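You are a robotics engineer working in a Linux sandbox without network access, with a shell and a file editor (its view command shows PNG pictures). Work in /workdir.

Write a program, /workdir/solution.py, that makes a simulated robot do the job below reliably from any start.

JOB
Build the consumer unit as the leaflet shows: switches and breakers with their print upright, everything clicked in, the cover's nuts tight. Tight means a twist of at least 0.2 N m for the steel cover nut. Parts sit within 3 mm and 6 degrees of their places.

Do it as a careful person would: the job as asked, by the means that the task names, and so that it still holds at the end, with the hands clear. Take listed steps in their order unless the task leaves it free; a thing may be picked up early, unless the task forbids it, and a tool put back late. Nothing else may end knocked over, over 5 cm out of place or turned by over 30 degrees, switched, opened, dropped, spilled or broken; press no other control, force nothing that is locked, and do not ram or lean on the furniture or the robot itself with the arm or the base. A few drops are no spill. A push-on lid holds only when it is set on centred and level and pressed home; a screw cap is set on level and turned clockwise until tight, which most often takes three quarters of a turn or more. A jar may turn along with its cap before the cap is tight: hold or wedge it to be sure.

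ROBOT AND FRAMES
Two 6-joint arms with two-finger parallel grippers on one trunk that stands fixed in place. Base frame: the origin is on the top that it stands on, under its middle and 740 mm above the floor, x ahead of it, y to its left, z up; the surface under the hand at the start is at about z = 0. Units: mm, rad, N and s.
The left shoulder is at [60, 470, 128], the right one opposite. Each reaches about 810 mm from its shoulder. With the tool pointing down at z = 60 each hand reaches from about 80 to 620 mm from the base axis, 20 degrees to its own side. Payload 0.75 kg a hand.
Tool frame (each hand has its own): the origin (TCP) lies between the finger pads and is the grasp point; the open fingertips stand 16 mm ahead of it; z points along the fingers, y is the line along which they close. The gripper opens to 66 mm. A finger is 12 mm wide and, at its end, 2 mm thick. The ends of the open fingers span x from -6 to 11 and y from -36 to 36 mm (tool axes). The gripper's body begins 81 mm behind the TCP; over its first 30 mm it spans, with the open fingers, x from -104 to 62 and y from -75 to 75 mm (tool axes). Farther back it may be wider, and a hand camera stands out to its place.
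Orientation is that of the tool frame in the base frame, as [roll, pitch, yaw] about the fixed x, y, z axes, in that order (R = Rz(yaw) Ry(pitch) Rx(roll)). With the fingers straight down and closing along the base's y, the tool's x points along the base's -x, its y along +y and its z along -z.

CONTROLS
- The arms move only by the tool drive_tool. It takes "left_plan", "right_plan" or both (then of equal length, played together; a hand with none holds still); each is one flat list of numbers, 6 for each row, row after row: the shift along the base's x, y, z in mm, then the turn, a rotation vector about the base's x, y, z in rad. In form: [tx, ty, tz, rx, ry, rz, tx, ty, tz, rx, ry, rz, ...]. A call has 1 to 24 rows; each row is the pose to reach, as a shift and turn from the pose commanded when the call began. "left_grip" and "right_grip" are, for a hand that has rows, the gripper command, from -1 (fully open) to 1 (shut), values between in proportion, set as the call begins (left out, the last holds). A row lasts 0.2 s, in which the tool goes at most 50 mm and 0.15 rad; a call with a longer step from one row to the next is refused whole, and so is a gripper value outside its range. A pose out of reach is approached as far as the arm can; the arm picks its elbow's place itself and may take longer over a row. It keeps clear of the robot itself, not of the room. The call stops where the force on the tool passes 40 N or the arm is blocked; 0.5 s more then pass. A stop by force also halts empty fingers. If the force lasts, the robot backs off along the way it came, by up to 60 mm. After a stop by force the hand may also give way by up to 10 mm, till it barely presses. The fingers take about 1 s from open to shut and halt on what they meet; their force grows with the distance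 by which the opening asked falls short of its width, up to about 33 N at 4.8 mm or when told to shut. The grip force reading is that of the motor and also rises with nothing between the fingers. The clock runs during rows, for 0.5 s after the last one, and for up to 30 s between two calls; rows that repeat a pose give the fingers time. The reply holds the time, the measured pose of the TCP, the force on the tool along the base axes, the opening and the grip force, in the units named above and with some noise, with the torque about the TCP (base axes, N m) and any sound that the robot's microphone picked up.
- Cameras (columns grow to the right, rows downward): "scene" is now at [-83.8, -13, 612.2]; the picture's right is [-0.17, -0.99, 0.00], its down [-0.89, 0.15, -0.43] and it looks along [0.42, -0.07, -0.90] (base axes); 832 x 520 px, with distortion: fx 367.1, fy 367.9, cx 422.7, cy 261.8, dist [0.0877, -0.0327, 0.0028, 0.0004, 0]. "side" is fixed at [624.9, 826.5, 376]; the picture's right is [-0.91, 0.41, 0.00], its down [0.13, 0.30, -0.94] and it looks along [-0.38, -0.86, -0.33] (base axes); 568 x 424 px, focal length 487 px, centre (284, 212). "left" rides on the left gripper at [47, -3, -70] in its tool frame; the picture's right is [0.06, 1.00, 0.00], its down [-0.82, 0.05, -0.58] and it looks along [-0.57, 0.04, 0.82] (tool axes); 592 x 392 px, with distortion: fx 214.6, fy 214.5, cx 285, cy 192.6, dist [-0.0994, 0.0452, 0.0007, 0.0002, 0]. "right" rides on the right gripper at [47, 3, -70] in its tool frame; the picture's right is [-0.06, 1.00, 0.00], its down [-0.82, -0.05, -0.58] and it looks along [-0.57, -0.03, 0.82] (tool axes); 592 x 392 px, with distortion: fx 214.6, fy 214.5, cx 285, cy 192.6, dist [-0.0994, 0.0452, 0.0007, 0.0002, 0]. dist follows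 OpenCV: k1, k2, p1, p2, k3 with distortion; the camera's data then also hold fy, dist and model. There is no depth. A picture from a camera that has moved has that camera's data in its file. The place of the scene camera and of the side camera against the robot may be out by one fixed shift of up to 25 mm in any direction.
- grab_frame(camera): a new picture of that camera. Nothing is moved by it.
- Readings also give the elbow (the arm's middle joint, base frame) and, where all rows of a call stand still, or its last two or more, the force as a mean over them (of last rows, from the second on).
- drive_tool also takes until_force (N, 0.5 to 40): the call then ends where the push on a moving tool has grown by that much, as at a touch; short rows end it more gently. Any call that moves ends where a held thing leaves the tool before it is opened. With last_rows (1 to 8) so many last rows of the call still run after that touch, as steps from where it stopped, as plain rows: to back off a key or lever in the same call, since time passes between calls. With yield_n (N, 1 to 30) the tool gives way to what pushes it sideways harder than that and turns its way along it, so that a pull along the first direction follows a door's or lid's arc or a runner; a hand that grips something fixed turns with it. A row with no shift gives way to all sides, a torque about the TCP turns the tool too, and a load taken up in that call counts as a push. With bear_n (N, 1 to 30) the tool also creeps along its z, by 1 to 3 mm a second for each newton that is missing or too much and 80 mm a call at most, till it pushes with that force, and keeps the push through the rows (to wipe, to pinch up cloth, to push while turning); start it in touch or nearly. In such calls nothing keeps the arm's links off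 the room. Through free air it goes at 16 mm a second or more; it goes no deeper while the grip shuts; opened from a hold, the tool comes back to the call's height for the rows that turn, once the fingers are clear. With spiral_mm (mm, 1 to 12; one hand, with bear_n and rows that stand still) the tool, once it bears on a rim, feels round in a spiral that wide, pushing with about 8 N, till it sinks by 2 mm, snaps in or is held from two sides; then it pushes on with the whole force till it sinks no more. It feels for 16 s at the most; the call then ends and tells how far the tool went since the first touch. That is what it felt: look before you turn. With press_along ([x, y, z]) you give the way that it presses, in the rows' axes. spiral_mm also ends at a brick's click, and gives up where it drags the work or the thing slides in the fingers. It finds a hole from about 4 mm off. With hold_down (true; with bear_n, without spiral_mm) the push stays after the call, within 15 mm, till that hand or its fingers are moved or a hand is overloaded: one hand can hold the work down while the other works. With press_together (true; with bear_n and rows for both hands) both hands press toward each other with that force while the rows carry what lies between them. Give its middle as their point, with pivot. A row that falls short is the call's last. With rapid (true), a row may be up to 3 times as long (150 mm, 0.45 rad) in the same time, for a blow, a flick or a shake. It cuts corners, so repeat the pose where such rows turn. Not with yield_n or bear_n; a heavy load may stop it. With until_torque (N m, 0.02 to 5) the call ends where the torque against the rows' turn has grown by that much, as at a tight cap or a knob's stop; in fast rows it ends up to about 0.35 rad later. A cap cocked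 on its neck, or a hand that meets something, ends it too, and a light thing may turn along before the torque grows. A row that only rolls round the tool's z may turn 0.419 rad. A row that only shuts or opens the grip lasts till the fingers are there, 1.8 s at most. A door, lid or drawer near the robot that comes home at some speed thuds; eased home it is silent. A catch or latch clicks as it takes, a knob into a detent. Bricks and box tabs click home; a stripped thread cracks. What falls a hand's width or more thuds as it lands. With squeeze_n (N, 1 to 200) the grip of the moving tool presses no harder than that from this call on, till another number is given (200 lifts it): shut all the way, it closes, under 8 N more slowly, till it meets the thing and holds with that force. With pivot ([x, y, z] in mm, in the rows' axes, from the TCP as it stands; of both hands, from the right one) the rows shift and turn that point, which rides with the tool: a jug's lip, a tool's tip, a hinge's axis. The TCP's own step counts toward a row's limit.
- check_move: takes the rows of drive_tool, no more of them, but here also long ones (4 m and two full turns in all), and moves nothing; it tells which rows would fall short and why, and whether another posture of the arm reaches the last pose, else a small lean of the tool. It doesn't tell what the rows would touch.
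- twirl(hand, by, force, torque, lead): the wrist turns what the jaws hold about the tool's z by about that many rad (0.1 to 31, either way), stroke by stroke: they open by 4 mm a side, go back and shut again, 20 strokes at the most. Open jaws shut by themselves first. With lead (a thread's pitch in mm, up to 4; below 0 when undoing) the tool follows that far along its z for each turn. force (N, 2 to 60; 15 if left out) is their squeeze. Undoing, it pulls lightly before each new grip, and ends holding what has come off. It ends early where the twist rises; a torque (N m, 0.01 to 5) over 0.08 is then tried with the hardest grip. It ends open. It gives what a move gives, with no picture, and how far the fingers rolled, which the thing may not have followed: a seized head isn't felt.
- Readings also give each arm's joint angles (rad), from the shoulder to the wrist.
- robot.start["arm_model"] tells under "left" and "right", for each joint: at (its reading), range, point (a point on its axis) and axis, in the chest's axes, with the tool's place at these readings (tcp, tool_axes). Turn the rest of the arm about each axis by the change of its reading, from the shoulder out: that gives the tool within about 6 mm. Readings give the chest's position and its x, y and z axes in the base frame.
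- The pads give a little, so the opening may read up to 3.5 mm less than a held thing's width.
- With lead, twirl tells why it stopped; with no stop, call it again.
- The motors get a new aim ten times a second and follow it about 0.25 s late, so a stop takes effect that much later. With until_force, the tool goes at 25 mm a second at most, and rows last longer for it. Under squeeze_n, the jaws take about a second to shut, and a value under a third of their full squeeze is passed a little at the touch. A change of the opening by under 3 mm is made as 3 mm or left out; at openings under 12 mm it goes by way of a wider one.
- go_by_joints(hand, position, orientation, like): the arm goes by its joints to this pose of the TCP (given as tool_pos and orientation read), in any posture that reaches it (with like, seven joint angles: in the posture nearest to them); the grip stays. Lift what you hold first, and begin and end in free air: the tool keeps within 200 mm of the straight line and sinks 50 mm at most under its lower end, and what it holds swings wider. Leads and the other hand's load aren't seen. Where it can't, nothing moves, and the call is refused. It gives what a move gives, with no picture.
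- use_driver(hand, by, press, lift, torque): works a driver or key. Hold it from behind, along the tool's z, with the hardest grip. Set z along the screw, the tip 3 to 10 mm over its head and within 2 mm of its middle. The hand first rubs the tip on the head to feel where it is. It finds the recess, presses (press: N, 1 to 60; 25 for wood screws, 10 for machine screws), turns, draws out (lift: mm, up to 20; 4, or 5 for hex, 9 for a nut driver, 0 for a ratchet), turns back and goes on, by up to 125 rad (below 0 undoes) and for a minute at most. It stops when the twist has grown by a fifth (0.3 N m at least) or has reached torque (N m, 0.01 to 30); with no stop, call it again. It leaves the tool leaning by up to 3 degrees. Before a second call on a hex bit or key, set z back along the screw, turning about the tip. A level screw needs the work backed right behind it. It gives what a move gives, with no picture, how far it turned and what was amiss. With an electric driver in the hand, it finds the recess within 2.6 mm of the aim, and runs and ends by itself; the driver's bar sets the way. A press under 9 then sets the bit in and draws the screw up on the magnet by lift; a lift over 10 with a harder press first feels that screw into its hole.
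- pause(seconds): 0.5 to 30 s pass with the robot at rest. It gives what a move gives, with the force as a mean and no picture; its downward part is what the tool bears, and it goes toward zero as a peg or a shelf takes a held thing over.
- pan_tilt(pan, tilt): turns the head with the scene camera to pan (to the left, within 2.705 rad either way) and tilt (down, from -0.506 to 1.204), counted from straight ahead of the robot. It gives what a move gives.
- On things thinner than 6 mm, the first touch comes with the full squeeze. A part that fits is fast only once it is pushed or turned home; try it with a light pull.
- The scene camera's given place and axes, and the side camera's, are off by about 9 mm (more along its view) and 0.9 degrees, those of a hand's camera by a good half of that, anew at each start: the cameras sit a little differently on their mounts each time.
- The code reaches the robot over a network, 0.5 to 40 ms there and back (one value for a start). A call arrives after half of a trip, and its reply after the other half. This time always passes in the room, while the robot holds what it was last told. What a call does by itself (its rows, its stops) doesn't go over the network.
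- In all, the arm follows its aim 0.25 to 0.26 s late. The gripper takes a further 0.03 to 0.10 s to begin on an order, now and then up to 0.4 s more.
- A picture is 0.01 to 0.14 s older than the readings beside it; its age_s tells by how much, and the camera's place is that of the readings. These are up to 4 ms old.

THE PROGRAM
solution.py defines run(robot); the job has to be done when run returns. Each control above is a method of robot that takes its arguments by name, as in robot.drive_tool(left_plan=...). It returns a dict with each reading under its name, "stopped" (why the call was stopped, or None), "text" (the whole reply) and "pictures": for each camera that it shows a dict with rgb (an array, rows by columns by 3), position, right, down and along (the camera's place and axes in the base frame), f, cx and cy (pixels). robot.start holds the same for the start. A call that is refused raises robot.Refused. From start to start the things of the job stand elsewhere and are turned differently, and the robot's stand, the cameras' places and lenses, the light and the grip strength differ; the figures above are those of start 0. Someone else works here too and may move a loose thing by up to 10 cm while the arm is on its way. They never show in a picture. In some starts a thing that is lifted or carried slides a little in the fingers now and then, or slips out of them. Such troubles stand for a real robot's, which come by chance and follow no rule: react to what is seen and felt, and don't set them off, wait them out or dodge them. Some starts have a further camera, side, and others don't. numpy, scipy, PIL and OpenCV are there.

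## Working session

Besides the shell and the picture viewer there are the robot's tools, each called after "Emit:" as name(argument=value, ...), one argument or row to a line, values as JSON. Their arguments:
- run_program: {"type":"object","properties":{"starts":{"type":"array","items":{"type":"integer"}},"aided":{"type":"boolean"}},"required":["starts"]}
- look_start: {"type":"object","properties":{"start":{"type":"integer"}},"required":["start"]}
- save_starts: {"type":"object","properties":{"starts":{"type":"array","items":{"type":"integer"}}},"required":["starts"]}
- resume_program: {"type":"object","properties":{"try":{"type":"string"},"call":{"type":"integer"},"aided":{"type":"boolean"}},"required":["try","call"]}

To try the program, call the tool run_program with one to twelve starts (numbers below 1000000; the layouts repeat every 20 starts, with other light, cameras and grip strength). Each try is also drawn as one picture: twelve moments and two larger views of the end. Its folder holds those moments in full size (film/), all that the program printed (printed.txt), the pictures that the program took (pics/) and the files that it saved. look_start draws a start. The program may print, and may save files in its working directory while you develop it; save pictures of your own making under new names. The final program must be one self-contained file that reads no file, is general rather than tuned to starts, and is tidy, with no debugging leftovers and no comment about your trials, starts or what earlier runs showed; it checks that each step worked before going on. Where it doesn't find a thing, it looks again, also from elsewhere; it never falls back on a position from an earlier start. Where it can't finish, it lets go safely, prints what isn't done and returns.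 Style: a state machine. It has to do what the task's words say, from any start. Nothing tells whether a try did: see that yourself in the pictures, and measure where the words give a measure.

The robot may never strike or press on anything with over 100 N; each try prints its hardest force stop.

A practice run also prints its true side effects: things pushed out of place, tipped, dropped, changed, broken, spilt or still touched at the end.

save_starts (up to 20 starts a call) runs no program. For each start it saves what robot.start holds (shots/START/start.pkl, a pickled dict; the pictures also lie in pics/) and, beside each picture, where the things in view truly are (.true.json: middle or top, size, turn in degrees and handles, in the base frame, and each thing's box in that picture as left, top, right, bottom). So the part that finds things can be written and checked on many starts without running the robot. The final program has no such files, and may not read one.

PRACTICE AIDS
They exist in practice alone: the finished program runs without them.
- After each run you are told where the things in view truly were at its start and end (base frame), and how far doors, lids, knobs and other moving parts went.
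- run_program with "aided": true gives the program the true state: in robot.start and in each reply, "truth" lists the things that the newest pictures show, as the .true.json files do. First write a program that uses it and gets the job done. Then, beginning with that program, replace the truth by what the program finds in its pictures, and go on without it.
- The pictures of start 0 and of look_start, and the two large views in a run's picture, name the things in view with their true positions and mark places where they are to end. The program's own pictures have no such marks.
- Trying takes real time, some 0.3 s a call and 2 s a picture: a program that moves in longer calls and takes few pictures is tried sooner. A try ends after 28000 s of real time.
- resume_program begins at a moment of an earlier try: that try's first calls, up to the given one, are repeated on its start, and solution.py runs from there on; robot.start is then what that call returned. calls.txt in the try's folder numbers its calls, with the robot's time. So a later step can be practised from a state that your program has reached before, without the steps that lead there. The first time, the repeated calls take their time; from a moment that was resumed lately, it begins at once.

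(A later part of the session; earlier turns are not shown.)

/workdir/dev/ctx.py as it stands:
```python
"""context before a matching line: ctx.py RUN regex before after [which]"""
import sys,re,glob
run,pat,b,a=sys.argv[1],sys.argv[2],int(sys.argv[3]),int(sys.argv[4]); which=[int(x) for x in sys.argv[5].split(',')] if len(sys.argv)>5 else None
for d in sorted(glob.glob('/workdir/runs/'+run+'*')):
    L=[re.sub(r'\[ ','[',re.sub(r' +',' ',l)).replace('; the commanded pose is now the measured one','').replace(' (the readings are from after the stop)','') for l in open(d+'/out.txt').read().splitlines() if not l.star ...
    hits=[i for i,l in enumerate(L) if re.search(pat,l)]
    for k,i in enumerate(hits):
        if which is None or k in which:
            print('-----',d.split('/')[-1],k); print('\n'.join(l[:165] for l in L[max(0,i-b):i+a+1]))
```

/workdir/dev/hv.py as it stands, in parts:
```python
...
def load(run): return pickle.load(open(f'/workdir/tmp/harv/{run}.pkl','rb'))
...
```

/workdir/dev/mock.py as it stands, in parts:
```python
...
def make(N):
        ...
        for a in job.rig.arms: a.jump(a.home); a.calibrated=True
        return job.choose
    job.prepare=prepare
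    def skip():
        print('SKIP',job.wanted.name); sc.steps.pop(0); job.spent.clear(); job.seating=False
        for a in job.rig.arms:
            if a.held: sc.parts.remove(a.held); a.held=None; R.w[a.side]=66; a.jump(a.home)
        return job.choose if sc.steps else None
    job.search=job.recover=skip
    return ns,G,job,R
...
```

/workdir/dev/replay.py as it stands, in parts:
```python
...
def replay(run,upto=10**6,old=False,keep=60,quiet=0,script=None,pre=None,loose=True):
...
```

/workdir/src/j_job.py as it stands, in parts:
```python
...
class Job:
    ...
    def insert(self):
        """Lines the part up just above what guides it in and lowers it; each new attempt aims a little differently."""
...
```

```bash
cd /workdir; python3 dev/ctx.py 023_start106 'nut does not go' 42 22 0 | grep -v 'track.*base' ; python3 dev/ctx.py 023_start108 'no clear way' 14 12 0
```

```text
----- 023_start106 0
 shut 25.0
 track #902 nut m0.92 c0.94 n100 [-0.9 -0.4 -0.8|-3.8 -1.0 -0.5] 
 -> seat right grip z [0.0 0.1 -1.0] w 26 tilt 4 at [403.7 -183.9 100.0] tight 6.5 q [41.0 20.0 88.0 -4.0 71.0 -18.0]
== seat #902 t1362 nut
 track #904 nut m0.94 c0.98 n104 [-0.2 -0.1 -0.2|-0.4 0.3 -0.5] 
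== insert #905 t1367 nut
 track #906 nut m0.92 c0.98 n103 [-0.6 -0.1 -0.3|-0.6 1.5 -0.1] 
 align [0.3 -0.7 1.1|-0.7 1.4 -0.3] -> [0.3 -0.7 1.1|-0.7 1.4 -0.3] 0 nudges
 lower [-0.3 0.3 3.2|-0.2 0.3 -0.1] read [1.6 1.3 4.8]
 lower [-1.0 0.5 18.2|0.1 0.7 -0.3] read [-2.2 -2.8 8.6]
 track #911 nut m0.98 c1.00 n106 [-0.4 0.2 -0.6|0.5 0.4 -0.1] 
 is_in False [-0.8 1.0 15.2|1.1 0.6 -0.0] 
== lift #911 t1374 nut
== insert #912 t1377 nut
 track #913 nut m0.95 c0.98 n103 [0.1 0.1 -0.2|0.1 -0.4 -0.4] 
 align [-1.9 1.2 11.7|0.7 0.7 -0.8] -> [0.1 -0.5 0.7|-0.1 -0.6 -9.7] 5 nudges
 track #919 nut m0.95 c0.98 n106 [-0.6 0.2 -0.6|0.5 1.0 -0.3] 
 align [-0.5 -0.3 -0.1|0.3 0.5 4.9] -> [-0.5 -0.3 -0.1|0.3 0.5 4.9] 0 nudges
 lower [-1.5 -1.6 1.9|-0.0 0.5 -0.2] read [-0.4 1.8 5.8]
 lower [-1.6 -1.5 16.8|0.0 0.9 0.0] read [-7.0 -4.7 4.9]
 track #924 nut m0.92 c0.99 n102 [-0.1 0.1 -0.2|0.4 0.1 -0.3] 
 is_in False [-2.8 -0.4 13.8|0.8 0.5 -0.0] 
== lift #924 t1388 nut
== insert #925 t1390 nut
 track #926 nut m0.97 c0.98 n104 [-0.0 0.0 -0.0|0.1 -0.1 -0.2] 
 align [-2.9 -2.6 10.0|0.5 1.3 -0.7] -> [0.1 -0.0 -0.2|1.2 -0.7 -1.9] 2 nudges
 track #929 nut m0.97 c0.99 n106 [-0.3 0.1 -0.3|0.3 0.4 -0.2] 
 align [-0.5 0.2 -0.3|1.4 -0.3 -2.1] -> [-0.5 0.2 -0.3|1.4 -0.3 -2.1] 0 nudges
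 lower [-0.3 -0.7 1.0|-0.1 0.2 -0.2] read [3.1 3.4 6.6]
 lower [-1.1 -0.5 16.1|-0.0 0.8 -0.0] read [-2.8 -2.8 5.9]
 track #934 nut m0.94 c1.00 n104 [0.1 0.1 -0.1|0.3 -0.4 -0.3] 
 is_in False [0.2 0.7 13.3|0.5 0.1 -0.0] 
== lift #934 t1399 nut
Setback: the nut does not go into its seat
== recover #935 t1401 nut
 shut 25.0
== survey #937 t1405 
 -> set_down right grip z [0.0 0.0 -1.0] w 26 tilt 4 at [233.0 -3.2 36.3] tight 10.2 q [71.0 36.0 74.0 -3.0 73.0 -6.0]
== set_down #938 t1405 nut
 track #940 nut m0.93 c0.94 n102 [-0.2 -0.2 0.0|-0.6 0.8 -0.0] 
 align [-0.1 2.1 0.4|0.0 0.1 0.1] -> [-0.1 2.1 0.4|0.0 0.1 0.1] 0 nudges
 lower [-0.9 -0.2 0.5|0.1 0.2 0.0] read [-0.4 -0.1 1.9]
 track #946 nut m1.00 c0.80 n91 [3.1 0.1 0.9|0.0 -0.2 1.7] 
 -> pick right grip z [0.0 0.0 -1.0] w 26 tilt 0 at [234.5 -1.4 33.2] tight 8.2 q [70.0 35.0 76.0 -0.0 69.0 -36.0]
== pick #946 t1417 nut
 track #948 nut m1.00 c0.92 n92 [-0.1 -0.7 0.6|-0.2 0.1 0.5] 
 track #951 nut m1.00 c0.86 n142 [0.3 -0.3 0.2|0.2 -0.2 0.2] 
 align [-0.5 -0.8 -0.1|-0.3 -0.3 0.4] -> [-0.5 -0.8 -0.1|-0.3 -0.3 0.4] 0 nudges
 track #953 nut m1.00 c0.85 n149 [-0.4 -0.1 -0.5|0.1 0.7 0.2] 
 align [-0.1 0.3 -3.6|-0.1 0.6 0.2] -> [-0.4 0.2 -0.7|0.2 0.2 -0.1] 1 nudges
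 shut 24.8
 track #957 nut m0.99 c0.85 n111 [-0.3 -0.3 -0.3|-1.8 0.4 0.4] 
 -> seat right grip z [0.0 0.0 -1.0] w 26 tilt 2 at [403.8 -183.5 100.1] tight 8.0 q [40.0 20.0 88.0 -1.0 72.0 -48.0]
== seat #957 t1429 nut
 track #959 nut m0.91 c0.90 n86 [-2.1 -0.0 -1.4|-1.0 3.4 -0.1] 
----- 023_start108 0
== inspect #38 t63 grommet
 adopt #41 grommet m0.89 c0.83 n51 [181.2 356.9 14.1] err[-1.8 -0.1 0.1] tilt 89/90
 -> pick left grip z [-1.0 0.0 -0.2] w 28 tilt 9 at [182.9 357.1 27.9] tight 8.3 q [-35.0 -16.0 150.0 -8.0 53.0 141.0]
== pick #41 t70 grommet
 track #43 grommet m0.85 c0.87 n51 [-1.7 -3.9 2.0|0.2 -0.1 1.1] err[6.2 -1.4 0.2] tilt 89/90
 LOST #46 grommet m0.70 c0.86 n66 [0.0 0.0 0.0|0.0 0.0 0.0] err[6.2 -1.4 0.2] tilt 89/90
Setback: the grommet is not where it was
== recover #46 t78 grommet
== survey #47 t81 
 track #48 base m0.92 c0.94 n453 [0.0 -0.3 0.2|-0.0 0.0 0.0] err[8.2 1.0 -0.3] tilt 0/0
== inspect #48 t81 grommet
 flipped grommet m0.87 801 -> grommet m0.92 830
 adopt #51 grommet m0.92 c0.80 n52 [192.6 353.2 14.2] err[9.6 -3.8 0.2] tilt 90/90
== inspect #51 t87 grommet
Setback: the left arm finds no clear way
== recover #51 t87 grommet
== survey #51 t87 
 track #53 base m0.92 c0.94 n453 [0.0 -0.2 0.2|-0.0 0.0 0.0] err[8.2 1.0 -0.3] tilt 0/0
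== inspect #53 t99 grommet
 adopt #56 grommet m0.90 c0.90 n55 [191.6 362.0 14.0] err[8.6 5.0 0.0] tilt 90/90
 -> pick left grip z [-1.0 0.0 0.2] w 28 tilt 18 at [194.5 358.8 26.5] tight 5.2 q [-43.0 -6.0 143.0 4.0 61.0 -49.0]
== pick #56 t108 grommet
 track #58 grommet m0.98 c0.90 n43 [-0.4 -3.5 -0.1|1.7 0.2 0.3] err[8.7 2.9 0.0] tilt 90/90
 track #61 grommet m0.92 c0.93 n61 [1.0 -0.9 -1.0|0.3 0.4 -0.3] err[9.9 2.5 0.0] tilt 90/90
 align [1.1 -0.0 1.0|0.4 -0.4 0.5] -> [1.1 -0.0 1.0|0.4 -0.4 0.5] 0 nudges
 track #63 grommet m0.92 c0.94 n85 [0.1 -0.1 -0.0|-0.0 0.4 -0.1] err[10.1 2.2 0.1] tilt 90/90
 align [0.8 -0.4 -3.1|0.3 -0.5 -0.2] -> [0.2 0.1 0.3|-0.2 0.1 0.0] 1 nudges
```

```bash
cd /workdir; python3 dev/ctx.py 023_start106 'nut does not go' 12 50 0 | sed -n '2,13p;38,62p' ; grep -h -B6 'is_in' runs/023_start1*/out.txt | grep -A5 -E '^   lower' | grep -E 'lower|is_in|nut' | awk '/lower/{l=$0} /nut/{n=1} /is_in/{if(n&&l)print l, $0; n=0; l=""}' | sed 's/  */ /g' | cut -c1-140; grep -n STUD src/c2_parts.py
```

```text
 track #926 nut m0.97 c0.98 n104 [-0.0 0.0 -0.0|0.1 -0.1 -0.2] 
 track #926 base m0.97 c0.98 n70 [-0.0 0.0 0.4|-0.1 0.1 -0.0] err[0.2 -4.6 3.9] tilt 0/0
 align [-2.9 -2.6 10.0|0.5 1.3 -0.7] -> [0.1 -0.0 -0.2|1.2 -0.7 -1.9] 2 nudges
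 track #929 nut m0.97 c0.99 n106 [-0.3 0.1 -0.3|0.3 0.4 -0.2] 
 track #929 base m0.98 c1.00 n68 [0.3 -0.1 -0.4|0.1 -0.1 -0.0] err[0.0 -4.7 3.9] tilt 0/0
 align [-0.5 0.2 -0.3|1.4 -0.3 -2.1] -> [-0.5 0.2 -0.3|1.4 -0.3 -2.1] 0 nudges
 lower [-0.3 -0.7 1.0|-0.1 0.2 -0.2] read [3.1 3.4 6.6]
 lower [-1.1 -0.5 16.1|-0.0 0.8 -0.0] read [-2.8 -2.8 5.9]
 track #934 nut m0.94 c1.00 n104 [0.1 0.1 -0.1|0.3 -0.4 -0.3] 
 track #934 base m0.97 c1.00 n71 [-0.1 -0.4 -0.0|0.0 -0.1 0.1] err[-0.1 -4.6 3.9] tilt 0/0
 is_in False [0.2 0.7 13.3|0.5 0.1 -0.0] 
== lift #934 t1399 nut
== insert #960 t1434 nut
 track #961 nut m0.92 c0.97 n99 [0.4 0.1 -0.7|0.2 -2.9 -0.3] 
 track #961 base m0.92 c0.94 n120 [0.1 -0.3 -0.1|-0.1 -0.0 0.0] err[0.8 -4.7 3.9] tilt 0/0
 align [1.1 -0.3 2.7|0.3 -2.6 -0.4] -> [-0.7 -0.3 0.0|-0.0 -0.2 -2.2] 2 nudges
 track #964 nut m0.92 c0.95 n97 [-0.4 0.0 -0.6|-0.2 0.6 -0.3] 
 track #964 base m0.92 c0.94 n118 [-0.2 -0.0 0.1|-0.0 0.0 -0.0] err[0.8 -4.6 3.9] tilt 0/0
 align [-0.9 -0.3 -0.6|-0.2 0.4 -2.6] -> [0.6 -1.1 -0.5|-0.4 -0.0 -2.0] 6 nudges
 lower [-0.8 1.2 1.0|0.2 0.3 -0.1] read [1.6 1.6 4.0]
 lower [-1.2 0.2 6.1|0.3 0.5 0.1] read [-0.1 -0.9 12.3]
 track #977 nut m0.98 c0.94 n102 [-0.1 -0.1 0.4|-0.5 1.0 -0.2] 
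 track #977 base m0.89 c0.95 n120 [-0.3 -0.4 0.2|0.0 0.1 0.1] err[0.7 -4.6 3.9] tilt 0/0
 is_in True [-1.8 1.0 3.9|-0.2 1.4 -0.0] 
== regrip #977 t1451 nut
 bear 0 read [2.1 1.0 -1.4] |3| moved [0.0 -0.1 0.2] 
 align [0.1 -0.2 -3.0|3.2 1.2 -0.3] -> [0.6 -1.6 -1.4|1.2 0.3 1.3] 1 nudges
 track #982 base m0.82 c0.97 n100 [0.5 -0.7 1.4|-0.7 0.1 0.2] err[1.0 -4.9 3.9] tilt 0/0
 track #982 nut m0.90 c0.90 n129 [-0.7 -0.4 0.7|-0.9 0.3 -0.2] 
 is_in True [-0.4 -0.2 4.9|-0.8 0.4 -0.0] 
 align [2.4 -0.9 0.5|-0.4 0.8 -2.9] -> [0.3 0.6 -0.2|-0.8 0.1 -3.2] 2 nudges
 shut 24.4
== tighten #985 t1459 nut
 bear 4 read [-0.6 -0.6 2.6] |3| moved [0.1 0.0 0.0] 
 roll 0.00 -> -0.01 twist 0.11 pos [404.5 -182.9 104.8] f [2.2 1.6 -1.2] w 24.3
 roll 2.78 -> 2.77 twist 0.09 pos [404.8 -183.3 104.8] f [-1.9 -1.7 -0.3] w 24.3
== regrip #988 t1464 nut
 lower [-0.8 1.5 7.8|0.1 -0.1 0.1] read [ 2.0 -0.7 13.9] is_in True [-1.4 1.0 5.9|-1.4 1.6 0.0] 
 lower [1.5 -0.6 7.0|-0.2 -0.6 0.0] read [ 0.9 1.4 12.0] is_in True [-1.1 0.7 4.7|-0.7 -0.5 0.0] 
 lower [-0.6 0.5 3.3|0.1 0.3 0.0] read [ 3.5 -3.4 5.4] is_in True [0.6 0.3 0.8|-0.0 -0.1 0.0] TRUE in base [-107.1 -52.9 6.5] tilt 3 yaw -11
 lower [1.1 1.7 6.9|0.2 -0.6 0.1] read [-7.0 8.1 5.3] is_in True [-0.3 1.8 5.0|0.3 -0.5 0.0] 
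 lower [-1.1 -1.2 8.8|0.2 0.9 0.1] read [-5.6 -3.8 11.7] is_in True [-1.3 -0.0 6.0|-1.1 -0.4 -0.0] 
 lower [-0.4 0.4 2.6|0.1 0.3 -0.1] read [-2.4 3.6 4.3] is_in True [0.4 0.4 0.1|0.2 -0.2 0.0] TRUE in base [-107.1 -51.9 6.5] tilt 2 yaw 79.0
 lower [-2.2 0.2 8.2|-0.1 1.1 -0.1] read [-6.4 6.6 6.3] is_in True [1.1 0.2 6.4|-1.6 0.9 -0.0] 
 lower [0.4 0.4 10.9|0.1 0.1 -0.1] read [-3.3 -3.9 6.9] is_in True [1.0 -0.1 7.9|-3.4 -7.1 -0.0] 
 lower [0.4 -0.4 3.9|-0.1 -0.2 0.1] read [ 0.2 -0.7 8.6] is_in True [0.6 0.5 2.1|0.3 -0.3 0.0] TRUE in base [-108.1 -52.9 6.5] tilt 3 yaw -6
 lower [0.2 1.0 9.1|0.4 -0.8 -0.1] read [-0.3 0.3 11.8] is_in True [-0.4 0.9 6.2|-0.7 -0.2 0.0] 
 lower [0.8 -1.5 17.7|-0.3 -0.7 -0.4] read [ 3.1 1.5 13.0] is_in False [0.5 1.7 15.6|-0.5 -0.4 -0.0] 
 lower [2.6 -2.0 7.5|-0.3 -0.7 -0.0] read [ 3.0 1.8 12.9] is_in True [-1.6 2.3 4.8|-0.7 -0.7 0.0] 
 lower [0.8 -0.5 3.2|-0.0 -0.1 -0.1] read [-0.9 -0.2 10.1] is_in True [0.7 0.2 0.7|-0.2 0.1 -0.0] TRUE in base [-107.1 -51.9 6.5] tilt 3 yaw
 lower [-0.1 -0.7 6.8|-0.1 0.5 0.0] read [-3.9 4.7 10.5] is_in True [-0.4 0.5 4.8|-3.1 3.9 -0.0] 
 lower [-2.9 1.3 7.4|0.2 1.3 0.1] read [-1.9 -3.2 5.7] is_in True [-2.1 2.4 4.4|-0.2 0.9 -0.0] 
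 lower [0.0 0.5 5.3|0.3 0.3 0.0] read [ 2.5 -3.6 11.3] is_in True [0.4 0.1 2.9|0.5 -0.2 -0.0] TRUE in base [-106.9 -52.3 8.5] tilt 1 yaw 111
 lower [-0.3 -1.1 8.8|-0.1 0.7 -0.1] read [ 2.9 -3.6 14.6] is_in True [0.5 1.2 5.1|-0.7 -0.6 -0.0] 
 lower [1.3 0.5 7.7|0.5 0.0 -0.1] read [-0.9 -2.1 16.4] is_in True [2.2 1.1 4.1|0.5 -1.4 0.0] 
 lower [-1.1 0.0 3.0|0.1 0.1 0.1] read [ 0.6 -0.3 3.9] is_in True [0.3 0.4 0.6|-0.3 0.1 0.0] TRUE in base [-109.0 -51.0 6.5] tilt 3 yaw 78.0
 lower [-0.3 2.1 7.5|0.2 -0.5 0.1] read [ 4.5 -4.3 12.5] is_in True [-1.4 1.4 5.4|-0.9 1.3 -0.0] 
 lower [-1.0 0.5 18.2|0.1 0.7 -0.3] read [-2.2 -2.8 8.6] is_in False [-0.8 1.0 15.2|1.1 0.6 -0.0] 
 lower [-1.6 -1.5 16.8|0.0 0.9 0.0] read [-7.0 -4.7 4.9] is_in False [-2.8 -0.4 13.8|0.8 0.5 -0.0] 
 lower [-1.1 -0.5 16.1|-0.0 0.8 -0.0] read [-2.8 -2.8 5.9] is_in False [0.2 0.7 13.3|0.5 0.1 -0.0] 
 lower [-1.2 0.2 6.1|0.3 0.5 0.1] read [-0.1 -0.9 12.3] is_in True [-1.8 1.0 3.9|-0.2 1.4 -0.0] 
 lower [-0.3 0.2 3.5|0.4 0.1 0.3] read [-0.4 1.0 6.7] is_in True [0.2 0.2 0.9|-0.6 -0.2 0.0] TRUE in base [-108.0 -53.0 6.5] tilt 3 yaw 130.
 lower [2.1 0.3 8.7|0.3 -1.0 -0.1] read [-1.6 0.5 12.0] is_in True [1.7 1.6 5.0|-0.0 -0.5 0.0] 
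 lower [-1.0 0.8 7.6|0.3 0.6 0.0] read [ 2.0 1.8 14.2] is_in True [-0.5 0.7 5.0|-1.8 -0.6 0.0] 
 lower [-0.8 -0.0 1.7|0.1 0.4 0.0] read [ 1.3 -1.8 6.1] is_in True [0.7 1.1 -1.0|0.4 -0.4 0.0] TRUE in base [-107.2 -52.8 6.5] tilt 2 yaw 26
 lower [-0.1 0.2 8.8|0.6 -0.1 -0.1] read [-1.4 0.8 12.0] is_in True [-0.2 -0.4 6.2|-0.2 -1.8 -0.0] 
 lower [-2.8 -0.4 7.7|0.2 1.3 0.1] read [-0.6 -0.1 10.1] is_in True [-2.0 0.8 5.4|-2.3 -1.0 -0.0] 
 lower [-0.8 -0.1 1.8|0.0 0.1 -0.0] read [-1.2 1.9 2.7] is_in True [0.1 0.1 0.2|0.6 0.4 -0.0] TRUE in base [-108.0 -51.0 6.5] tilt 1 yaw -16
 lower [0.7 0.8 6.8|0.0 -0.7 0.1] read [-7.3 8.1 6.4] is_in True [0.6 1.4 4.4|-0.5 -1.0 -0.0] 
 lower [-1.1 -0.4 16.2|-0.5 0.4 -0.1] read [-3.9 4.6 5.3] is_in False [0.0 -0.6 13.8|0.4 1.4 0.0] 
 lower [-0.6 -0.4 15.4|-0.8 0.5 -0.1] read [ 1.3 -1.7 11.4] is_in True [1.5 0.2 12.8|0.6 -1.1 0.0] 
 lower [-0.2 -0.0 18.5|0.3 -0.4 -0.0] read [-10.9 12.6 1.9] is_in False [-0.6 0.6 15.7|-0.0 1.5 -0.0] 
 lower [-0.3 0.5 17.0|0.5 -0.3 0.1] read [ 6.7 -7.8 12.8] is_in False [-0.1 -0.1 14.5|0.2 -0.8 0.0] 
 lower [-0.1 0.5 18.3|0.2 -0.5 0.1] read [-1.8 2.1 8.5] is_in False [0.7 1.6 14.6|-0.3 3.1 0.0] 
 lower [1.6 0.1 16.5|0.2 -0.6 0.0] read [-1.4 1.7 7.6] is_in False [1.7 0.8 13.3|0.8 -1.5 -0.0] 
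 lower [1.3 1.8 15.5|0.4 -0.7 0.2] read [ 5.9 -5.5 9.8] is_in True [2.4 2.0 12.5|1.0 -1.4 0.0] 
 lower [1.2 0.1 15.5|-0.1 0.1 0.1] read [ 5.2 -5.8 11.1] is_in True [-1.9 1.2 12.8|0.2 1.3 0.0] 
 lower [1.8 0.8 15.1|0.7 -0.7 -0.0] read [ 3.9 -5.2 15.1] is_in True [1.3 -0.7 12.5|0.2 -0.3 -0.0] 
 lower [-1.9 0.0 15.1|-0.8 0.6 -0.1] read [ 3.6 -3.5 11.0] is_in True [2.3 0.3 12.7|0.8 1.4 -0.0] 
 lower [3.2 -0.7 7.0|-0.2 -0.9 0.0] read [ 3.0 2.9 13.9] is_in True [-2.0 2.1 4.6|-0.3 -0.1 0.0] 
 lower [-0.5 0.6 3.7|0.3 0.4 0.0] read [-0.4 -0.3 6.9] is_in True [0.3 0.5 1.0|0.6 0.1 0.0] TRUE in base [-108.0 -52.0 8.5] tilt 1 yaw -81.0
 lower [-0.4 1.7 7.0|0.5 -0.4 0.1] read [-3.4 2.3 10.6] is_in False [-0.4 1.6 19.5|0.4 -0.2 0.0] 
 lower [-3.2 0.9 15.2|0.0 0.2 0.2] read [ 4.0 -1.9 10.5] is_in True [-3.5 0.1 12.5|0.4 -0.0 -0.0] 
 lower [-1.0 -0.7 2.7|-0.2 0.2 -0.1] read [3.6 2.6 8.0] is_in True [0.2 -1.0 0.0|-0.1 -0.0 -0.0] TRUE in base [-107.6 -51.5 6.5] tilt 2 yaw 
 lower [0.1 -0.1 7.4|0.3 0.4 0.1] read [-2.4 -1.1 13.4] is_in True [0.8 0.8 4.5|0.1 -0.0 0.0] 
 lower [0.3 -1.4 18.6|-0.2 0.5 -0.1] read [ 7.1 -6.0 12.7] is_in False [1.2 -1.1 16.4|-0.1 -0.0 -0.0] 
 lower [-1.2 -0.0 8.5|-0.3 0.7 -0.0] read [ 5.2 -5.2 13.8] is_in True [-1.2 -1.0 5.7|0.1 0.6 0.0] 
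9:STUDS = ((-122, 0), (122, 0))
26:    for s, stud, hole in zip(SIDES, STUDS, HOLES):
83:    for s, stud in zip(SIDES, STUDS):
```

```bash
cd /workdir; awk '/BUILT cover/{p=1} p' runs/023_start109/out.txt | grep -E '^== (seat|insert|regrip|lift|release|set_down|pick)|is_in|lower|Setb|BUILT|wring|-> seat' | sed 's/  */ /g; s/\[ /[/g' | cut -c1-130 | head -90; sed -n 20,45p src/c2_parts.py
```

```text
 BUILT cover [-0.6 0.4 0.5|0.9 0.8 0.4] TRUE in base [1.0 -1.0 16.0] tilt 0 yaw 90.0 base [424.0, -55.0, 52.0] -90.0
== pick #816 t1255 nut
 -> seat left grip z [0.0 0.0 -1.0] w 26 tilt 3 at [418.8 70.4 100.8] tight 7.6 q [-49.0 37.0 59.0 1.0 81.0 11.0]
== seat #828 t1273 nut
== insert #831 t1278 nut
 lower [0.2 -0.2 2.6|-0.2 -0.0 -0.2] read [2.7 -3.0 2.5]
 lower [0.7 0.8 6.8|0.0 -0.7 0.1] read [-7.3 8.1 6.4]
 is_in True [0.6 1.4 4.4|-0.5 -1.0 -0.0] 
== regrip #840 t1289 nut
 is_in True [-0.2 0.1 5.3|-0.3 -2.4 0.0] 
== regrip #850 t1302 nut
 is_in True [-0.4 -0.1 4.3|0.5 -2.0 0.0] 
== regrip #859 t1315 nut
 is_in True [-0.6 -0.1 3.3|1.1 -1.3 -0.0] 
== regrip #868 t1329 nut
 is_in True [-0.3 0.3 3.2|-1.8 -0.6 0.0] 
== regrip #881 t1344 nut
 is_in True [-0.4 0.0 2.2|0.0 -1.9 -0.0] 
== regrip #891 t1365 nut
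 is_in True [-0.6 -0.0 1.2|0.4 -1.6 0.0] 
== regrip #902 t1388 nut
 is_in True [-0.0 0.4 0.9|-0.8 -0.1 0.0] 
Setback: the left arm is held up
== pick #916 t1412 nut
== set_down #928 t1426 nut
 lower [-0.7 0.5 0.4|0.1 0.2 0.2] read [-0.2 -0.6 5.8]
== pick #936 t1439 nut
 -> seat left grip z [0.0 0.0 -1.0] w 26 tilt 1 at [420.3 67.5 102.8] tight 10.4 q [-48.0 41.0 51.0 -0.0 88.0 56.0]
== seat #948 t1458 nut
== insert #951 t1464 nut
 lower [-0.5 0.4 2.5|0.0 0.1 -0.0] read [0.6 -1.4 -0.4]
 lower [-1.1 -0.4 16.2|-0.5 0.4 -0.1] read [-3.9 4.6 5.3]
 is_in False [0.0 -0.6 13.8|0.4 1.4 0.0] 
== lift #960 t1474 nut
== insert #961 t1477 nut
 lower [1.4 0.2 2.5|-0.1 0.1 0.1] read [3.4 -4.2 0.9]
 lower [-0.6 -0.4 15.4|-0.8 0.5 -0.1] read [1.3 -1.7 11.4]
 is_in True [1.5 0.2 12.8|0.6 -1.1 0.0] 
== regrip #971 t1488 nut
 is_in False [-0.8 -0.0 13.7|0.1 -0.6 0.0] 
Setback: the nut is not on its stud
== pick #984 t1511 nut
== regrip #994 t1522 nut
 is_in False [-0.7 -0.5 13.1|0.2 -0.8 -0.0] 
Setback: the nut is not on its stud
== pick #1005 t1542 nut
 is_in False [0.5 0.2 13.4|-2.4 -1.8 0.0] 
 -> seat left grip z [-0.0 -0.0 -1.0] w 26 tilt 2 at [421.3 67.8 100.7] tight 8.0 q [-48.0 42.0 50.0 -1.0 90.0 57.0]
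== seat #1018 t1556 nut
== insert #1021 t1563 nut
 lower [-0.1 0.0 3.6|0.0 -0.5 0.1] read [10.3 -10.2 8.6]
 lower [-0.2 -0.0 18.5|0.3 -0.4 -0.0] read [-10.9 12.6 1.9]
 is_in False [-0.6 0.6 15.7|-0.0 1.5 -0.0] 
== lift #1028 t1571 nut
== insert #1029 t1574 nut
 lower [-0.4 0.3 2.3|0.0 -0.1 0.1] read [9.8 -12.1 6.5]
 lower [-0.3 0.5 17.0|0.5 -0.3 0.1] read [6.7 -7.8 12.8]
 is_in False [-0.1 -0.1 14.5|0.2 -0.8 0.0] 
== lift #1047 t1591 nut
Setback: the nut does not go into its seat
== set_down #1051 t1600 nut
 lower [0.5 -0.2 1.1|0.0 -0.3 -0.2] read [-2.1 0.9 7.1]
== pick #1059 t1614 nut
 -> seat left grip z [0.1 -0.0 -1.0] w 26 tilt 4 at [420.1 68.7 101.8] tight 9.0 q [-47.0 37.0 59.0 -2.0 81.0 28.0]
== seat #1070 t1629 nut
== insert #1073 t1636 nut
 lower [-0.7 0.2 3.1|0.1 -0.1 0.1] read [5.1 -5.0 9.9]
 lower [-0.1 0.5 18.3|0.2 -0.5 0.1] read [-1.8 2.1 8.5]
 is_in False [0.7 1.6 14.6|-0.3 3.1 0.0] 
== lift #1081 t1645 nut
== insert #1082 t1647 nut
 lower [0.8 -0.5 2.2|0.3 -0.2 -0.1] read [-0.4 -0.1 5.7]
 lower [1.6 0.1 16.5|0.2 -0.6 0.0] read [-1.4 1.7 7.6]
 is_in False [1.7 0.8 13.3|0.8 -1.5 -0.0] 
== lift #1095 t1660 nut
== insert #1096 t1663 nut
 lower [-0.4 0.9 0.9|0.0 -0.0 0.3] read [4.0 -4.0 2.7]
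 lower [1.3 1.8 15.5|0.4 -0.7 0.2] read [5.9 -5.5 9.8]
 is_in True [2.4 2.0 12.5|1.0 -1.4 0.0] 
== regrip #1104 t1671 nut
 is_in False [-0.7 -0.1 13.3|-0.0 -0.3 -0.0] 
Setback: the nut is not on its stud
== pick #1118 t1694 nut
 is_in False [-1.3 0.8 14.0|-1.6 -0.2 -0.0] 
 -> seat left grip z [-0.0 0.0 -1.0] w 26 tilt 1 at [420.1 64.2 102.0] tight 7.1 q [-48.0 42.0 50.0 -1.0 88.0 -124.0]
== seat #1132 t1711 nut
== insert #1135 t1715 nut
 lower [0.3 -0.2 1.6|-0.1 0.1 0.1] read [2.8 -4.0 -0.6]
 lower [1.2 0.1 15.5|-0.1 0.1 0.1] read [5.2 -5.8 11.1]
 is_in True [-1.9 1.2 12.8|0.2 1.3 0.0] 
def base_solids():
    solids = [box((-140, 140), (-80, 80), (0, FLOOR), 'white'),
              box((-107.4, 107.4), (-16.75, 16.75), (FLOOR, 23.5), 'white'),
              box((-107.4, 107.4), (-16.75, 16.75), (23.5, 23.9), 'rail')]
    stop = ((99.6, 23.9), (107, 23.9), (107, 40), (102.6, 40), (99.6, 36.8))
    wall = ((0, FLOOR), (4, FLOOR), (4, 11.6), (1.8, 11.6), (0, 9.2))
    for s, stud, hole in zip(SIDES, STUDS, HOLES):
        solids += [box((-140, 140), (s * 80, s * 76.8), (0, 15.3), 'white'),
                   box((s * 140, s * 136.8), (-80, 80), (0, 15.3), 'white'),
                   (np.array([(s * x, y, z) for x, z in stop for y in (-15, 15)]), 'grey'),
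                   lathe(*stud, [(7.1, FLOOR), (7.1, 63.5)], 'white'),
                   lathe(*stud, [(2.95, 63.5), (2.95, 83.3), (1.8, 85)], 'steel', 12),
                   lathe(*hole, [(10.6, FLOOR), (10.6, FLOOR + 0.3)], 'black', 16),
                   *ring(*hole, [(10.4, FLOOR), (14.3, FLOOR), (14.3, 10.4), (10.4, 10.4)], 'white')]
    for colour, (x, y, half) in BAR_SEATS.items():
        solids.append(box((x - half, x + half), (y - 4.9, y + 4.9), (FLOOR, FLOOR + 0.3), colour))
        for s in SIDES:
            solids.append((np.array([(x + s * (half + 0.5 + a), y + b * 10.6, z) for a, z in wall for b in SIDES]), 'white'))
            solids += [slab((x + s * (half + 0.5), x + s * (half - 10.2)), [(y + b * (6.6 + a), z) for a, z in wall],
                            'white') for b in SIDES]
    return solids


def module_solids(colour, poles):
    """A breaker or switch with its print toward +y; with no colour, the blanking module."""
    half, body = 9 * poles - 0.35, 'white' if colour else 'grey'
```

```bash
cd /workdir; cat dev/stock.py; ls tmp/scene*.pkl; python3 - <<'E'
import pickle
T=pickle.load(open('tmp/truth.pkl','rb')); print(type(T),list(T)[:25]); 
for t in T[13]: print(t)
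E
ls shots shots/13
```

```text
import sys,glob,re,numpy as np
for d in sorted(glob.glob(('/workdir/tmp/rs' if sys.argv[1]=='900' else '/workdir/runs')+'/%s_*'%sys.argv[1])):
    T=open(d+'/out.txt').read().splitlines(); print('##',d[-7:],[l[8:] for l in T if l.startswith('MISSING')],T[-1])
    for l in T:
        if 'Error' in l or 'Setback' in l: print('  ',l)
        if l.startswith('FINAL'):
            m=re.search(r'err\[(.*?)\] tilt (\d+)/(\d+)',l)
            if m:
                e=np.array(m.group(1).split(),float)
                if np.abs(e[:2]).max()>15 or abs(e[2])>2 or abs(int(m.group(2))-int(m.group(3)))>6: print('  ',l[6:])
    print('   nuts',[re.search(r'\[(.*?)\]',l).group(1).split()+[l[-1]] for l in T if l.startswith('FINAL nut')])
tmp/scene.pkl
tmp/scene0.pkl
tmp/scene1.pkl
tmp/scene10.pkl
tmp/scene12.pkl
tmp/scene15.pkl
tmp/scene17.pkl
tmp/scene19.pkl
tmp/scene2.pkl
tmp/scene3.pkl
tmp/scene4.pkl
tmp/scene5.pkl
tmp/scene6.pkl
tmp/scene7.pkl
tmp/scene8.pkl
tmp/scene9.pkl
<class 'dict'> [0, 1, 2, 3, 4, 5, 6, 7, 8, 9, 10, 11, 12, 13, 14, 15, 16, 17, 18, 19]
{'name': 'black trip switch', 'centre': [543.0, 253.0, 27.0], 'yaw': 107.0, 'tilt': 90.0, 'z': [9.0, 44.0]}
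{'name': 'blue breaker', 'centre': [353.0, 307.0, 46.0], 'yaw': -89.0, 'tilt': 0.0, 'z': [9.0, 83.0]}
{'name': 'blue breaker', 'centre': [357.0, 157.0, 46.0], 'yaw': -89.0, 'tilt': 0.0, 'z': [9.0, 83.0]}
{'name': 'blue neutral bar', 'centre': [204.0, -47.0, 15.0], 'yaw': -28.0, 'tilt': 97.0, 'z': [-1.0, 30.0]}
{'name': 'cable grommet', 'centre': [195.0, 11.0, 14.0], 'yaw': 112.0, 'tilt': 52.0, 'z': [-8.0, 35.0]}
{'name': 'cable grommet', 'centre': [498.0, 104.0, 20.0], 'yaw': -150.0, 'tilt': 0.0, 'z': [9.0, 30.0]}
{'name': 'consumer unit base', 'centre': [412.0, -82.0, 52.0], 'yaw': -89.0, 'tilt': 0.0, 'z': [9.0, 94.0]}
{'name': 'green breaker', 'centre': [355.0, 257.0, 46.0], 'yaw': -89.0, 'tilt': 0.0, 'z': [9.0, 83.0]}
{'name': 'green breaker', 'centre': [482.0, 165.0, 46.0], 'yaw': -89.0, 'tilt': 0.0, 'z': [9.0, 83.0]}
{'name': 'green earth bar', 'centre': [289.0, 86.0, 15.0], 'yaw': -89.0, 'tilt': 90.0, 'z': [9.0, 21.0]}
{'name': 'grey blanking module', 'centre': [430.0, -262.0, 18.0], 'yaw': 130.0, 'tilt': 90.0, 'z': [9.0, 26.0]}
{'name': 'orange busbar', 'centre': [316.0, -316.0, 16.0], 'yaw': -11.0, 'tilt': 0.0, 'z': [9.0, 23.0]}
{'name': 'red main switch', 'centre': [524.0, 367.0, 24.0], 'yaw': 91.0, 'tilt': 91.0, 'z': [0.0, 49.0]}
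{'name': 'white front cover', 'centre': [351.0, -463.0, 43.0], 'yaw': -10.0, 'tilt': 0.0, 'z': [9.0, 77.0]}
{'name': 'yellow breaker', 'centre': [356.0, 207.0, 46.0], 'yaw': -89.0, 'tilt': 0.0, 'z': [9.0, 83.0]}
{'name': 'yellow breaker', 'centre': [358.0, 107.0, 46.0], 'yaw': -89.0, 'tilt': 0.0, 'z': [9.0, 83.0]}
shots:
0
1
10
11
12
13
14
15
16
17
18
19
2
3
4
5
6
7
8
9

shots/13:
pics
start.pkl
```

```bash
cd /workdir; ls dev tmp/rs | head -80; cat dev/bench.py | head -50
```

```text
dev:
__pycache__
bench.py
brief.py
calls.py
cases.py
ckpt.py
crop.py
ctx.py
devrun.py
ed.py
harvest.py
hooks.py
hv.py
k0.py
k1.py
mk.py
mock.py
mont.py
pf.py
plan.json
pm.py
presses.py
replay.py
seats.py
seg.sh
stock.py
watch.py
x_nut.py
x_part.py
x_probe.py
x_stage.py
x_stock.py
x_survey.py
x_survey_replay.py

tmp/rs:
900_start20
900_start21
900_start22
900_start23
900_start24
900_start25
900_start26
900_start27
900_start28
900_start29
900_start30
"""replays stock runs with the present src -> tmp/rs/900_startN/out.txt"""
import sys,os,time,contextlib; sys.path.insert(0,'/workdir/dev')
from replay import *
def one(run):
    d='/workdir/tmp/rs/900_'+run[4:]; os.makedirs(d,exist_ok=True); t=time.process_time()
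    with open(d+'/out.txt','w') as f, contextlib.redirect_stdout(f):
        try: replay(run,script='/workdir/dev/x_survey_replay.py',keep=1,pre=lambda ns: ns.update(RUN=run))
        except Exception: traceback.print_exc(file=sys.stdout)
        print('END cpu %.0f'%(time.process_time()-t))
if __name__=='__main__':
    import multiprocessing as mp
    runs=[os.path.basename(d) for p in sys.argv[1:] for d in sorted(glob.glob('/workdir/runs/'+p+'*'))]
    os.system('rm -rf /workdir/tmp/rs')
    with mp.Pool(2) as P: P.map(one,runs,1)
```

```bash
cd /workdir; cat dev/x_survey_replay.py; ls runs | tr '\n' ' ' | fold -w 200; ls tmp/rs | tr '\n' ' '; grep -h FINAL tmp/rs/900_start33/out.txt | cut -c1-120
```

```text
def experiment(robot):
    job=Job(robot); scene=job.scene; tape=robot._r; state=job.prepare
    for _ in range(6):
        if scene.base and all(a.calibrated for a in job.rig.arms): break
        state=state()
    print('MISSING',[(k.name,scene.missing(k)) for f in FAMILIES for k in f if scene.missing(k)])
    while True:
        k=next((k for k in range(tape.i+1,len(tape.R)) if tape.R[k][0]=='grab_frame'),None)
        if k is None: break
        for j in range(tape.i+1,k):
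            for a in job.rig.arms: a.read(tape.R[j][2])
        tape.n+=k-1-tape.i; tape.i=k-1
        if tape.R[k][1]['camera']=='scene': job.survey(); continue
        arm=job.rig.arms[tape.R[k][1]['camera']=='right']
        def off(t):
            p=apply(inverse(arm.tool.pose),t.middle); return np.hypot(p[0]+(0.2 if RUN>'012' else 0)*p[2],p[1])
        part=min(scene.parts,key=off)
        if off(part)>35:
            job.rig.look(arm); print('(skipped)'); continue
        job.rig.aim_at=lambda *a,**k: arm; job.part=part; job.inspect()
    print('MISSING',[(k.name,scene.missing(k)) for f in FAMILIES for k in f if scene.missing(k)])
    for part in scene.parts:
        t=true_of(part); print('FINAL',part.kind.name,part.middle,vs_truth(part),'yaw %.0f/%s'%(np.degrees(heading(part.pose[:3,0])),t and t['yaw']),len(part.vantages))
    dump_scene(scene,'/workdir/tmp/scene%d.pkl'%(START%20))
002_start1 003_start4 004_start4 005_start0 005_start11 005_start13 005_start2 006_start1 006_start2 006_start3 006_start5 007_start24 007_start4 007_start7 007_start8 008_start1 008_start2 008_start3
 009_start1 009_start12 009_start14 009_start2 009_start3 009_start5 009_start6 009_start9 010_start0 011_start0 012_start1 012_start10 012_start12 012_start15 012_start17 012_start19 012_start2 012_s
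tart3 012_start6 012_start8 013_start0 013_start1 013_start12 013_start17 013_start19 013_start3 013_start6 013_start8 014_start3 015_start3 016_start1 017_start8 018_start20 018_start21 018_start22 0
18_start23 018_start24 018_start25 018_start26 018_start27 018_start28 018_start29 019_start20 020_start21 020_start22 020_start23 020_start24 020_start25 020_start26 020_start27 020_start28 020_start
29 020_start30 021_start31 021_start32 021_start33 021_start34 021_start35 021_start36 021_start37 021_start38 021_start39 021_start44 021_start50 021_start52 022_start31 022_start33 022_start39 022_s
tart44 022_start54 022_start55 022_start60 023_start100 023_start101 023_start102 023_start103 023_start104 023_start105 023_start106 023_start107 023_start108 023_start109 023_start110 023_start111 900_start20 900_start21 900_start22 900_start23 900_start24 900_start25 900_start26 900_start27 900_start28 900_start29 900_start30 grep: tmp/rs/900_start33/out.txt: No such file or directory
```

```bash
cd /workdir; export OMP_NUM_THREADS=1 OPENBLAS_NUM_THREADS=1; cat > tmp/mkscene.py <<'E'
import sys; sys.path.insert(0,'/workdir/dev')
from replay import *
for s in map(int,sys.argv[1:]):
    ns=replay('021_start%d'%s,upto=10,old=True,keep=2,quiet=10**6); sc=ns['JOB'].scene
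    ns['dump_scene'](sc,'/workdir/tmp/scene%d.pkl'%(s%20)); print(s,len(sc.parts))
E
(timeout 500 python3 tmp/mkscene.py 31 33 34 & timeout 500 python3 tmp/mkscene.py 36 38; wait); (timeout 500 python3 dev/mock.py 11 12 13 14 15 > tmp/m_a.txt 2>&1 &  timeout 500 python3 dev/mock.py 16 17 18 19 > tmp/m_b.txt 2>&1; wait); cat tmp/m_a.txt tmp/m_b.txt
```

```text
36 17
38 17
31 17
33 17
34 17
11 t1078 calls 501 pics 238 cpu 44  | grom pL11 dL9 pR0 SR0  | grom pL7 SL9  | busb pR15 SR15  | eart pR0 hR47 SL15  | neut pL3 hL42 SR15  | main pL15 dL16 pL30 dL60 pR0 SR0  | main SR0 <SKIP trip switch>  | yell pL0 dL0 pR0 SR0  | yell pL0 dL0 pR15 SR15  | blue pL30 SL30  | blue pL30 SL30  | gree pL0 dL0 pL30 SL30  | gree pL15 SL15  | blan pR0 dR0 pL30 dL60 pL15 SL15  | cove pR0 SR0  | nut pR5 SR1  | nut pR2 dR0 pL0 SL0 
12 t707 calls 324 pics 177 cpu 29  | grom pL10 SL10  | grom pR0 SR0  | busb pL8 SL1  | eart pL0 hL42 SR15  | neut pR24 hR36 SL0  | main <Setback: no way was found to move the main switch> <SKIP main switch>  | trip pL44 dL45 pL0 SL0  | yell pL0 SL0  | yell pL0 SL0  | blue pL16 SL15  | blue pL16 SL15  | gree pL15 SL15  | gree pL1 dL0 pR15 SR15  | blan pL45 dL45 pR15 SR16  | cove pR30 SR30 <SKIP nut> <SKIP nut> 
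13 t1208 calls 551 pics 254 cpu 46  | grom pL10 SL10  | grom pR23 SR30  | busb pR0 SR0  | eart pL15 hL43 SR0  | neut pL21 hL46 SR15  | main pL10 dL0 pL45 dL44 pR15 SR15  | trip pL45 dL46 pR15 SR15  | yell pL0 dL0 pR15 SR15  | yell pR30 SR30  | blue pL0 dL0 pR0 SR0  | blue pL0 dL0 pR0 SR0  | gree pL0 dL1 pR0 SR0  | gree pL0 dL0 pR0 SR0  | blan pR0 dR0 pR30 dR60 pR0 SR0  | cove pR1 SR0  | nut pL25 SL1  | nut pR30 SR1 
14 t1187 calls 547 pics 261 cpu 41  | grom pL15 dL0 pL40 dL50 pL0 SL0  | nut SL0  | nut SL0  | nut SL0 <SKIP grommet>  | busb pR13 SR0  | eart pL21 hL46 SR15  | neut pR23 hR43 SL14  | main pL45 dL44 pL0 SL0  | trip  | trip  | trip pL0 dL0 pR45 dR44 pL15 SL15  | yell pL15 SL15  | yell pL0 dL0 pR15 SR15  | blue pL0 dL0 pR15 SR15  | blue pL0 dL0 pR15 SR15  | gree pL0 dL0 pR0 SR0  | gree pL0 dL0 pR0 SR0  | blan pR27 dR60 pR0 SR0  | cove pR0 SR0  | nut pL30 SL0  | nut pL0 dL0 pR0 SR0 
15 t1236 calls 561 pics 257 cpu 49  | grom  | grom  | grom pL50 dL40 pR50 dR39 pL0 SL0  | grom pR0 SR0  | busb pR0 SR0  | eart pL14 hL46 SR0  | neut pL3 hL54 SR15  | main pL0 dL0 pL45 dL45 pR15 SR15  | trip pL1 dL0 pL45 dL45 pR15 SR15  | yell pL0 dL0 pR0 SR0 <SKIP yellow breaker>  | blue pL0 dL0 pR0 SR1  | blue pL0 dL0 pR0 SR0  | gree pL1 dL0 pR0 SR1  | gree pL0 dL0 pR0 SR0  | blan pR36 dR60 pR15 SR15  | cove pR1 SR0  | nut pL0 SL0  | nut pR0 SR0 
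16 t1156 calls 545 pics 259 cpu 48  | grom pL15 SL0  | grom pL0 dL0 pR0 SR0  | busb pR1 SR0  | eart pR0 SR0  | neut pR17 hR51 SL15  | main  | main  | main pL0 dL0 pL45 dL45 pL0 SL0  | trip  | trip  | trip pL12 dL0 pL30 dL60 pR15 SR15  | yell pL0 dL0 pR15 SR15  | yell pL0 dL0 pR15 SR15  | blue pL0 dL1 pR15 SR15  | blue pL0 dL0 pR15 SR15  | gree pL0 dL0 pR15 SR16  | gree pL0 dL0 pR15 SR15  | blan pR0 SR0  | cove pR0 SR0  | nut pL13 SL0  | nut pR6 SR0 
17 t924 calls 426 pics 223 cpu 38  | grom pL0 SL0  | grom pL20 dL20 pR0 SR0  | busb pR0 SR0  | eart pL33 hL74 SR14  | neut pR17 hR46 SL15  | main pL37 dL45 pL0 SL0  | trip pL0 dL0 pR45 SR44  | yell pL15 SL15  | yell pL14 SL15  | blue pL1 dL0 pR30 SR30  | blue pL0 dL0 pR15 SR15  | gree pL1 dL0 pR15 SR15  | gree pL0 dL0 pR15 SR15  | blan pR1 dR0 pR30 dR60 pR0 SR0  | cove pR15 SR15 <SKIP nut> <SKIP nut> 
18 t1246 calls 576 pics 266 cpu 44  | grom pL0 SL1  | grom pL16 dL10 pR40 dR49 pR0 SR0  | busb pR0 SR0  | eart pL15 hL43 SR0  | neut pL0 hL54 SR15  | main pL2 dL0 pR45 dR46 pR15 SR15  | trip pL0 dL0 pR15 SR15  | yell pL0 dL0 pR15 SR15  | yell pL0 dL0 pR15 SR15  | blue pL0 dL0 pR0 SR0  | blue pL0 dL0 pR0 SR0  | gree pL0 dL0 pR0 SR0  | gree pL0 dL0 pR0 SR0  | blan pR0 SR0  | cove pR0 SR0  | nut pR0 dR0 pL0 SL0  | nut pR13 SR1 
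19 t1268 calls 576 pics 266 cpu 45  | grom pL0 SL0  | grom pR10 SR10  | busb pR15 SR15  | eart pL12 hL46 SR0  | neut pL14 hL43 SR15  | main pL44 dL45 pR15 SR16  | trip pL11 dL0 pL45 dL45 pR15 SR15  | yell pL1 dL0 pR15 SR15  | yell pL0 dL0 pR15 SR15  | blue pL0 dL0 pR0 SR0  | blue pL1 dL0 pR0 SR0  | gree pL0 dL0 pR0 SR0  | gree pL0 dL0 pR0 SR0  | blan pR0 dR0 pR30 dR60 pR0 SR0  | cove pR0 SR1  | nut pR0 dR0 pL0 SL0  | nut pR18 SR0 
```

```bash
cd /workdir; export OMP_NUM_THREADS=1 OPENBLAS_NUM_THREADS=1; python3 - <<'E'
import pickle
T=pickle.load(open('tmp/truth.pkl','rb'))
for t in T[12]:
    if t['centre'][1]>100: print(t)
E
sed -i 's/^    job.search=job.recover=skip/    job.search=skip\n    if "RECOVER" not in os.environ: job.recover=skip/' dev/mock.py; RECOVER=1 timeout 300 python3 dev/mock.py 12; python3 -c "
import cv2; a=cv2.imread('/workdir/shots/12/pics/'+[f for f in __import__('os').listdir('/workdir/shots/12/pics') if f.endswith('scene.png')][0]); cv2.imwrite('/workdir/tmp/a.png',cv2.resize(a,None,fx=1.7,fy=1.7))"
```

```text
{'name': 'black trip switch', 'centre': [233.0, 240.0, 27.0], 'yaw': -177.0, 'tilt': 90.0, 'z': [9.0, 44.0]}
{'name': 'blue breaker', 'centre': [371.0, 304.0, 46.0], 'yaw': -91.0, 'tilt': 0.0, 'z': [9.0, 83.0]}
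{'name': 'blue breaker', 'centre': [373.0, 454.0, 46.0], 'yaw': -91.0, 'tilt': 0.0, 'z': [9.0, 83.0]}
{'name': 'cable grommet', 'centre': [580.0, 324.0, 20.0], 'yaw': 99.0, 'tilt': 0.0, 'z': [9.0, 30.0]}
{'name': 'green breaker', 'centre': [373.0, 404.0, 46.0], 'yaw': -91.0, 'tilt': 0.0, 'z': [9.0, 83.0]}
{'name': 'green breaker', 'centre': [496.0, 307.0, 46.0], 'yaw': -91.0, 'tilt': 0.0, 'z': [9.0, 83.0]}
{'name': 'green earth bar', 'centre': [473.0, 253.0, 15.0], 'yaw': 130.0, 'tilt': 90.0, 'z': [9.0, 21.0]}
{'name': 'grey blanking module', 'centre': [198.0, 108.0, 15.0], 'yaw': 179.0, 'tilt': 89.0, 'z': [0.0, 31.0]}
{'name': 'red main switch', 'centre': [479.0, 356.0, 27.0], 'yaw': -125.0, 'tilt': 90.0, 'z': [9.0, 44.0]}
{'name': 'yellow breaker', 'centre': [370.0, 254.0, 46.0], 'yaw': -91.0, 'tilt': 0.0, 'z': [9.0, 83.0]}
{'name': 'yellow breaker', 'centre': [372.0, 354.0, 46.0], 'yaw': -91.0, 'tilt': 0.0, 'z': [9.0, 83.0]}
12 t784 calls 357 pics 196 cpu 33  | grom pL10 SL10  | grom pR0 SR0  | busb pL8 SL1  | eart pL0 hL42 SR15  | neut pR24 hR36 SL0  | main <Setback: no way was found to move the main switch>  | main  | gree pL14 dL15 dL15  | main pL30 dL60 pL0 SL0  | trip pL44 dL45 pL0 SL0  | yell pL0 SL0  | yell pL0 SL0  | blue pL16 SL15  | blue pL16 SL15  | gree pL15 SL15  | gree pR15 SR15  | blan pL45 dL44 pR15 SR15  | cove pR30 SR30 <SKIP nut> <SKIP nut> 
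```

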